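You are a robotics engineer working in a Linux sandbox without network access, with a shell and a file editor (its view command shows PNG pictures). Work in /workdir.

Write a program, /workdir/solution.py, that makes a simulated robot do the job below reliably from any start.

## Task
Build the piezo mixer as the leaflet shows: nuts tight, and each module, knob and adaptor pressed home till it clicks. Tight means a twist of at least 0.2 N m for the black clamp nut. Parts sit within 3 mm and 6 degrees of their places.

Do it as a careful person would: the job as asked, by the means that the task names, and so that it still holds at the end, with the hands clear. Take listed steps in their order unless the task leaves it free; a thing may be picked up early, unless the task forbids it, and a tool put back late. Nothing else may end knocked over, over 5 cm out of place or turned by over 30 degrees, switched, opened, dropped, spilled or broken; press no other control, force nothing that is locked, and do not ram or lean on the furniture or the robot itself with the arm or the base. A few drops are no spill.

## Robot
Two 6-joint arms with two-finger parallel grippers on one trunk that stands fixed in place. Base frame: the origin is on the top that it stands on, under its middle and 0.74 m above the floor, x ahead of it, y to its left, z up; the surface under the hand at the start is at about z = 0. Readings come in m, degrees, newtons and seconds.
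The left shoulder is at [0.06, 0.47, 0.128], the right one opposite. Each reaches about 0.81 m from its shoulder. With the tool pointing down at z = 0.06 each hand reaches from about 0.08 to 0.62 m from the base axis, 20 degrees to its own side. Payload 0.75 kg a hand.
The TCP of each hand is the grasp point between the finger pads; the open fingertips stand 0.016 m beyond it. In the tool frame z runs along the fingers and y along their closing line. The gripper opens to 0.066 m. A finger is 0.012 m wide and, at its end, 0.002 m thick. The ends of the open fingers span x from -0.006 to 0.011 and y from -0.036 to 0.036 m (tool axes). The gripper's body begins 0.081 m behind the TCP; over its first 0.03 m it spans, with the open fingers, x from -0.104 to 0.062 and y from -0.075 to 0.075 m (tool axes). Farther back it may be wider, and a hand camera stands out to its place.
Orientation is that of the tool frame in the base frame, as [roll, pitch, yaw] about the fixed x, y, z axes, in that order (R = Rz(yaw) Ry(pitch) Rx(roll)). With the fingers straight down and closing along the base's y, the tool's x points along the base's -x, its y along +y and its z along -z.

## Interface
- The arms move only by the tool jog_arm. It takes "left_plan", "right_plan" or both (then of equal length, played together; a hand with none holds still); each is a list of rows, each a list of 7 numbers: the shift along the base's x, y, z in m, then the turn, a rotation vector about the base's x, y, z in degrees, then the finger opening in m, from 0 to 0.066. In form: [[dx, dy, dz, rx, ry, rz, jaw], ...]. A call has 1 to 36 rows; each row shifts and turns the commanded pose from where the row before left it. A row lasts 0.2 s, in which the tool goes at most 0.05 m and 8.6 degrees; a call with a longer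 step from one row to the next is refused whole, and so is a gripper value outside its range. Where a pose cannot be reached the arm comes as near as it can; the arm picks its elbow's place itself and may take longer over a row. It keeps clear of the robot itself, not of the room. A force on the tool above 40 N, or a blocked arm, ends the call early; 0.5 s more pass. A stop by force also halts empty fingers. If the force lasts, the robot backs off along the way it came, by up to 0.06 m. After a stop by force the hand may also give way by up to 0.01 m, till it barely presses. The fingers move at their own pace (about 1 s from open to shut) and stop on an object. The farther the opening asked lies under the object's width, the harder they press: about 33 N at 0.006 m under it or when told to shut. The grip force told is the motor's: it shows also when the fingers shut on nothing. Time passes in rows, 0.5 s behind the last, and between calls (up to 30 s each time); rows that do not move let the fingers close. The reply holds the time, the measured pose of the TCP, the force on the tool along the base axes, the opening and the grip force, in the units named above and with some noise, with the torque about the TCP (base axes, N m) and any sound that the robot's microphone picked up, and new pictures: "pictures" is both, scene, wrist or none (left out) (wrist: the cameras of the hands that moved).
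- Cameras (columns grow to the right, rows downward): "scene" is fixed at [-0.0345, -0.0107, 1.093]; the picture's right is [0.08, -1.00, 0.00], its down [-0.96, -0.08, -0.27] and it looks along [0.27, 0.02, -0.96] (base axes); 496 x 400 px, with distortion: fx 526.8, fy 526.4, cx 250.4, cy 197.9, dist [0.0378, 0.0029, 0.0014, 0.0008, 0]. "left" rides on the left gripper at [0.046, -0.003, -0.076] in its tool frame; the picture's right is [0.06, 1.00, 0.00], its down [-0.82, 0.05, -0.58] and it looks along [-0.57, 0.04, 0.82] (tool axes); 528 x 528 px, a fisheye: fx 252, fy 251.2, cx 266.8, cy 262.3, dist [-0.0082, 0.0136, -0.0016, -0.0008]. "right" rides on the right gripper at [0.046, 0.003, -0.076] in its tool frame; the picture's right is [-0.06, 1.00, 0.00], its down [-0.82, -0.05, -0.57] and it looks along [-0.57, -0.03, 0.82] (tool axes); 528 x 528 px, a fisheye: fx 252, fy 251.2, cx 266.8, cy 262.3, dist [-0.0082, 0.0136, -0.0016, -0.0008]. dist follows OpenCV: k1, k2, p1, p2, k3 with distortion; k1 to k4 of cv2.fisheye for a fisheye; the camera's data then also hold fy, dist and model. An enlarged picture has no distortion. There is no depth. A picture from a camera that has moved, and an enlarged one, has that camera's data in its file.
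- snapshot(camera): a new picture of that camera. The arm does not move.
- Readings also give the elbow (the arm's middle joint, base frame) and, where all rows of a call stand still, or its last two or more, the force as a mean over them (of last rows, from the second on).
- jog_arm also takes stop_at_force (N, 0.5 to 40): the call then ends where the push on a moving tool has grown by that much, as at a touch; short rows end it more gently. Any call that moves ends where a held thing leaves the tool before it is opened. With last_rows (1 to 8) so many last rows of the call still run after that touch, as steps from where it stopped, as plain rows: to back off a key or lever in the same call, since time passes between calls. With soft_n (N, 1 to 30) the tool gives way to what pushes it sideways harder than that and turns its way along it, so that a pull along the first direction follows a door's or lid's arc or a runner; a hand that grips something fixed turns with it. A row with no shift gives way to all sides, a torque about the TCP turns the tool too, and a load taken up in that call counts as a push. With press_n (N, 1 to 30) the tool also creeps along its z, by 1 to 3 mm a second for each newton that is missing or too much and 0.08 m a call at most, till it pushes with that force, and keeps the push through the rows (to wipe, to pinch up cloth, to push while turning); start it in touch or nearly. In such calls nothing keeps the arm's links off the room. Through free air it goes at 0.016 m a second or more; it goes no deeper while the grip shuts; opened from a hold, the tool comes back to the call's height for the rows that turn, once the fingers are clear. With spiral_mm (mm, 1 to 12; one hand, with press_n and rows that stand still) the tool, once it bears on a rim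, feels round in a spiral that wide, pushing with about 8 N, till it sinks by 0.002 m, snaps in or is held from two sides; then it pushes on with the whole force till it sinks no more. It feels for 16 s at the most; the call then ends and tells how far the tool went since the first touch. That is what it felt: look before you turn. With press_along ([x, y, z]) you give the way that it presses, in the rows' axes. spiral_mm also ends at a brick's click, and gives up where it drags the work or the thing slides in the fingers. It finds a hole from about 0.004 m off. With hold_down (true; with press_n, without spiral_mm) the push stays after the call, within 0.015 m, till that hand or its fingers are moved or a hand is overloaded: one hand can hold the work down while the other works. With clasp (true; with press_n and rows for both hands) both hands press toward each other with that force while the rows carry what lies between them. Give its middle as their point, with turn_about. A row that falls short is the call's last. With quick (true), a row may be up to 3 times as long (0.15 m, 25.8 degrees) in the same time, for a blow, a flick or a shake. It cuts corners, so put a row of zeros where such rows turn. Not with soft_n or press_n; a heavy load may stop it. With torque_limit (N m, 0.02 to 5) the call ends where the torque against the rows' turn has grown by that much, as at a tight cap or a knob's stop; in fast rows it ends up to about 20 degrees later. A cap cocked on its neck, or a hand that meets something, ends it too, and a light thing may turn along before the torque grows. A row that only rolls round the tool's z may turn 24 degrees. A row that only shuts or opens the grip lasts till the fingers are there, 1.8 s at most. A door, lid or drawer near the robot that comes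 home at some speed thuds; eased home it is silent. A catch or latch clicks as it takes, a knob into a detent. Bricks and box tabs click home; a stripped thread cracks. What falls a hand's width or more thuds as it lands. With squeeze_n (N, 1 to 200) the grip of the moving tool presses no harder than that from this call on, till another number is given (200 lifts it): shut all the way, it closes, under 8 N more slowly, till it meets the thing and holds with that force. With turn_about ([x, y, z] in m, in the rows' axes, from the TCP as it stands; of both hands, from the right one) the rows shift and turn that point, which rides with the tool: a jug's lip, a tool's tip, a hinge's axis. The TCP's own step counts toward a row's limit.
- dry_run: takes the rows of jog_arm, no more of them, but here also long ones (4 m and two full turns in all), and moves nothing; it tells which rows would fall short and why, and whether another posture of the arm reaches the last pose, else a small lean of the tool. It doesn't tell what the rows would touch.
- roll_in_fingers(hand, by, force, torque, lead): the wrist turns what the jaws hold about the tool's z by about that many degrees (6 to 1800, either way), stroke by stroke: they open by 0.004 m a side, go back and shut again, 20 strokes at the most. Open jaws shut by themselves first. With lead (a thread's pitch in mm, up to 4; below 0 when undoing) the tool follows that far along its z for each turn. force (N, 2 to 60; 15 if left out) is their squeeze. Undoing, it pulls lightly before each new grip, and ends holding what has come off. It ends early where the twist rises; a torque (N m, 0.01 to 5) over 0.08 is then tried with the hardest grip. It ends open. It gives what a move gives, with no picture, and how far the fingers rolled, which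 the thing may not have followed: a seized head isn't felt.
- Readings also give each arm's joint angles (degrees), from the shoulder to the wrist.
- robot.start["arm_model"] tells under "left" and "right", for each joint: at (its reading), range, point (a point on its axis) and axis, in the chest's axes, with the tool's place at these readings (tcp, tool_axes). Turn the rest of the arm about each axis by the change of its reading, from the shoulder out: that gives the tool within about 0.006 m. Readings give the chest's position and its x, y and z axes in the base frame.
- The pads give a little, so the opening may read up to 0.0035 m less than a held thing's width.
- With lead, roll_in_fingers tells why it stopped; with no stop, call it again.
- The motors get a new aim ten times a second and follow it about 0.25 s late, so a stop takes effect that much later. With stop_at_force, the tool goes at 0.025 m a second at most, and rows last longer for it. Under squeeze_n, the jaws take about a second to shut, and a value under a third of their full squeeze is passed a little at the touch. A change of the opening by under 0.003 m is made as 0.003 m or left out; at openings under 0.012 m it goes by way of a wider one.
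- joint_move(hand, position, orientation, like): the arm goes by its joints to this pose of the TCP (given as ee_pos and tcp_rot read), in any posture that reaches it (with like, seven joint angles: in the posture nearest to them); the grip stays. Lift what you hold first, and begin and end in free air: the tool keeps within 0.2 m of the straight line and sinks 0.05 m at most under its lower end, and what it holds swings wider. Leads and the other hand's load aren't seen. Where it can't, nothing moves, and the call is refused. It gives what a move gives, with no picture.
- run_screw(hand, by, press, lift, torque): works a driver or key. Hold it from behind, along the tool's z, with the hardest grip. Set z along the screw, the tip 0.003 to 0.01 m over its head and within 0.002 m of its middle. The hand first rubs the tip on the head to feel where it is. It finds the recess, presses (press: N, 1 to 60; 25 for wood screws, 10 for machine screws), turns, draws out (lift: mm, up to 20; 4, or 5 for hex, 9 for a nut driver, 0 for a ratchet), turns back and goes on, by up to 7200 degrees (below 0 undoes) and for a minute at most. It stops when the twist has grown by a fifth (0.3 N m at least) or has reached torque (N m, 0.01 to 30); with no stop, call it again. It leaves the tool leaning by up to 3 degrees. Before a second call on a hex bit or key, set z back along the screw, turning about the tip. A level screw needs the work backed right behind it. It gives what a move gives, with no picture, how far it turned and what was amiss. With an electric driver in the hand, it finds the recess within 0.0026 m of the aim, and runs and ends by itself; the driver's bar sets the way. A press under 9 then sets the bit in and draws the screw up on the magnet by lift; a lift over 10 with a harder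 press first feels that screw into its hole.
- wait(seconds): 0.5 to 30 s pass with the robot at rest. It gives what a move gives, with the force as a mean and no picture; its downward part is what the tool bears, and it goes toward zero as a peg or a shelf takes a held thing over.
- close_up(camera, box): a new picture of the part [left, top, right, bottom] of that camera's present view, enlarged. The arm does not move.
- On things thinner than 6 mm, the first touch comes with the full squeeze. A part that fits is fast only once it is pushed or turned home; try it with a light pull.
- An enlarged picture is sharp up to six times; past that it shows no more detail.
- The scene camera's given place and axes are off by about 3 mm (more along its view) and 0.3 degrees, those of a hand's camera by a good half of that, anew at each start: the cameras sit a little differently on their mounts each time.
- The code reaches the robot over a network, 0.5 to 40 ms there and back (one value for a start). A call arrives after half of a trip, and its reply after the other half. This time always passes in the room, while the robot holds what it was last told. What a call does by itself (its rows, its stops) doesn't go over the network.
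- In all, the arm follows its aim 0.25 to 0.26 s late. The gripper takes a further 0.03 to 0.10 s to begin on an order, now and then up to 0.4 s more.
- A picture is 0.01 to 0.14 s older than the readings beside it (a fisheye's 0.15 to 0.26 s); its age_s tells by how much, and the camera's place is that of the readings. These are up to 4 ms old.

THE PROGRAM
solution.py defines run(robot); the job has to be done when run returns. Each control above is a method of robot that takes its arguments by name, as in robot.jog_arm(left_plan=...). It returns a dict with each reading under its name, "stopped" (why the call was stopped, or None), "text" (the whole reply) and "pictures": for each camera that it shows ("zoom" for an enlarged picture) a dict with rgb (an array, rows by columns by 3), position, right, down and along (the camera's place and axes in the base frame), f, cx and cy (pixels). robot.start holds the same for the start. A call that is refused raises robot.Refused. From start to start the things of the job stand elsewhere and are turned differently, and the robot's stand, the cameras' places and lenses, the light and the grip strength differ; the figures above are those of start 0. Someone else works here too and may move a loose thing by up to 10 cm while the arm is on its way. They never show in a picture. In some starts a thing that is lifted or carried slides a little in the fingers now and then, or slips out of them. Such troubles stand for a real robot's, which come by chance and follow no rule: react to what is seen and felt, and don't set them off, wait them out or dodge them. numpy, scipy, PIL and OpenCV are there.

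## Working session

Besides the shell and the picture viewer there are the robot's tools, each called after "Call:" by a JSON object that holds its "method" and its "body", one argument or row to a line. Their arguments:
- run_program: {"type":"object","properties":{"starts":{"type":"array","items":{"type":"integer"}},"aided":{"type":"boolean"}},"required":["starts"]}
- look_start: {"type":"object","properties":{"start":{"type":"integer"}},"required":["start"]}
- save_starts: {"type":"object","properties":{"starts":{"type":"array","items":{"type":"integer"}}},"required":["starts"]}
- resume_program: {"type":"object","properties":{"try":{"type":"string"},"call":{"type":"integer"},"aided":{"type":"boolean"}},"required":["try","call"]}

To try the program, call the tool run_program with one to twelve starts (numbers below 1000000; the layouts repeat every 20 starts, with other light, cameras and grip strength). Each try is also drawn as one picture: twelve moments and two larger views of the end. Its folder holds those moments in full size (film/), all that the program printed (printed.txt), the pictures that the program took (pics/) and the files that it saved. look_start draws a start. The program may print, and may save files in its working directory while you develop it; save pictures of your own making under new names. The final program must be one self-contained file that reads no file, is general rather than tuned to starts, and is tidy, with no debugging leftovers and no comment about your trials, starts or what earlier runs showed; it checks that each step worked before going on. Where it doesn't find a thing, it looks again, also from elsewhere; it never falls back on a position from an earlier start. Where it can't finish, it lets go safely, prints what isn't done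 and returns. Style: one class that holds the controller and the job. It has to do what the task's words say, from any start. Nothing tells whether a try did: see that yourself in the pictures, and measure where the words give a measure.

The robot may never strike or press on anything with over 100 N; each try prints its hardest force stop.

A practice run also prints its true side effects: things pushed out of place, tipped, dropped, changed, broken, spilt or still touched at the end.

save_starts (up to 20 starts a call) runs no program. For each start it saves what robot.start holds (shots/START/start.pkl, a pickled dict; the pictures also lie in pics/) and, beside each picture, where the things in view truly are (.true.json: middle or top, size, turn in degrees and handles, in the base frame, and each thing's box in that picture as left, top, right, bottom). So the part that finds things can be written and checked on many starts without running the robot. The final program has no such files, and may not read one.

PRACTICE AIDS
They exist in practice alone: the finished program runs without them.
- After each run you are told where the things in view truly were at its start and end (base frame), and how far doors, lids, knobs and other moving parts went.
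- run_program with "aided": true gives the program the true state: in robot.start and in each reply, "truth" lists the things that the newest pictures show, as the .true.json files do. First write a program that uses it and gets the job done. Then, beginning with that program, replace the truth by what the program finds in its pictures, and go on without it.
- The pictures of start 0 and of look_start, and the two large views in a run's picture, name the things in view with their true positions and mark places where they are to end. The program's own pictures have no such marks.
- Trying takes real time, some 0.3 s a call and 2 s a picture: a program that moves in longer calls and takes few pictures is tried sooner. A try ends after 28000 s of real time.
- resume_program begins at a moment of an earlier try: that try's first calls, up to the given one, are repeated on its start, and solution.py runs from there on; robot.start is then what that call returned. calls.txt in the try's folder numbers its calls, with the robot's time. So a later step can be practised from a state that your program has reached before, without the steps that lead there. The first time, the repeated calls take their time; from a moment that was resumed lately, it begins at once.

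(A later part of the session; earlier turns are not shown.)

View /workdir/tmp/m.png

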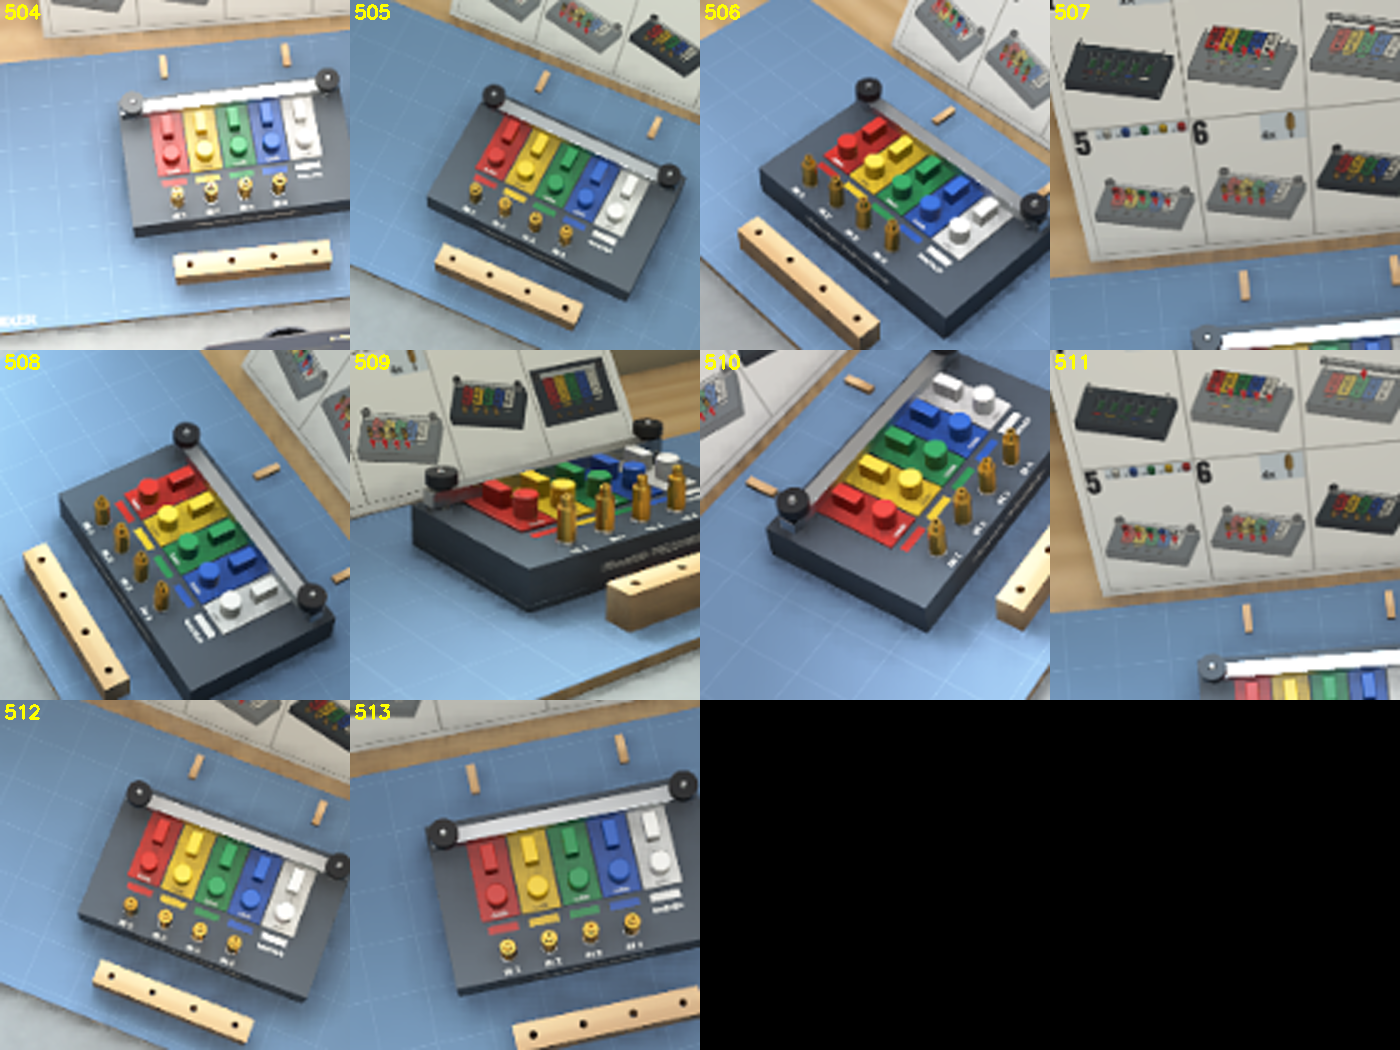

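```bash
cd /workdir && python - <<'E'
import cv2,glob,numpy as np
ims=[cv2.resize(cv2.imread(sorted(glob.glob(f'runs/062_start{s}/film/11_*'))[0]),None,fx=1.2,fy=1.2) for s in (507,511)]
cv2.imwrite('tmp/m.png',np.hstack(ims))
E
```

```text
(no output)
```

View /workdir/tmp/m.png

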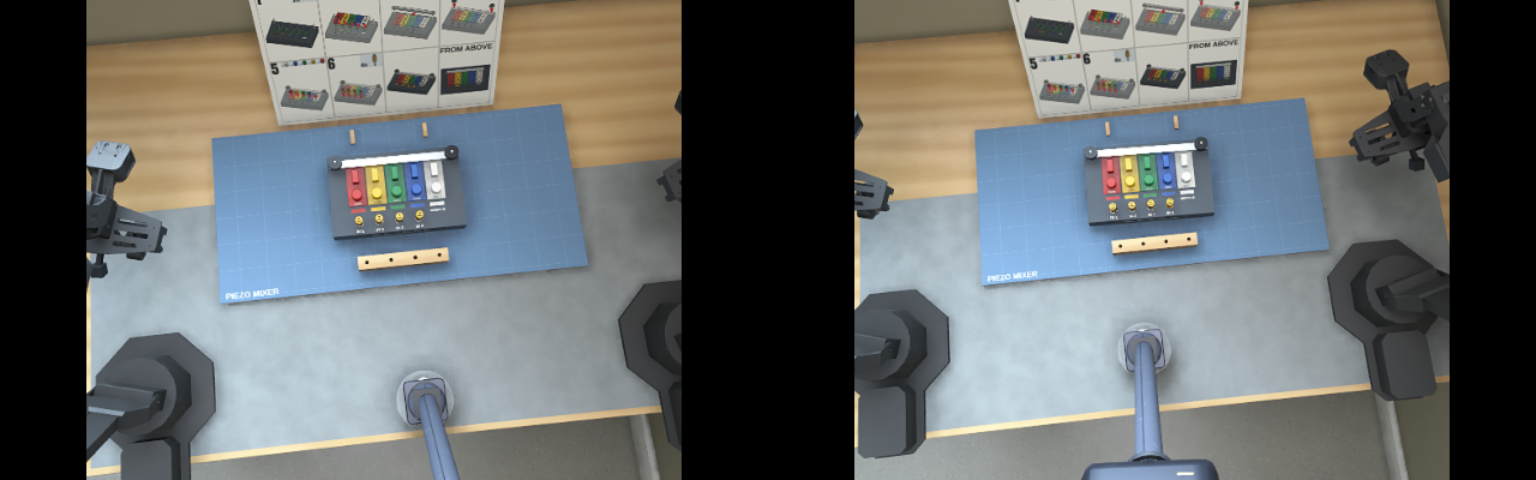

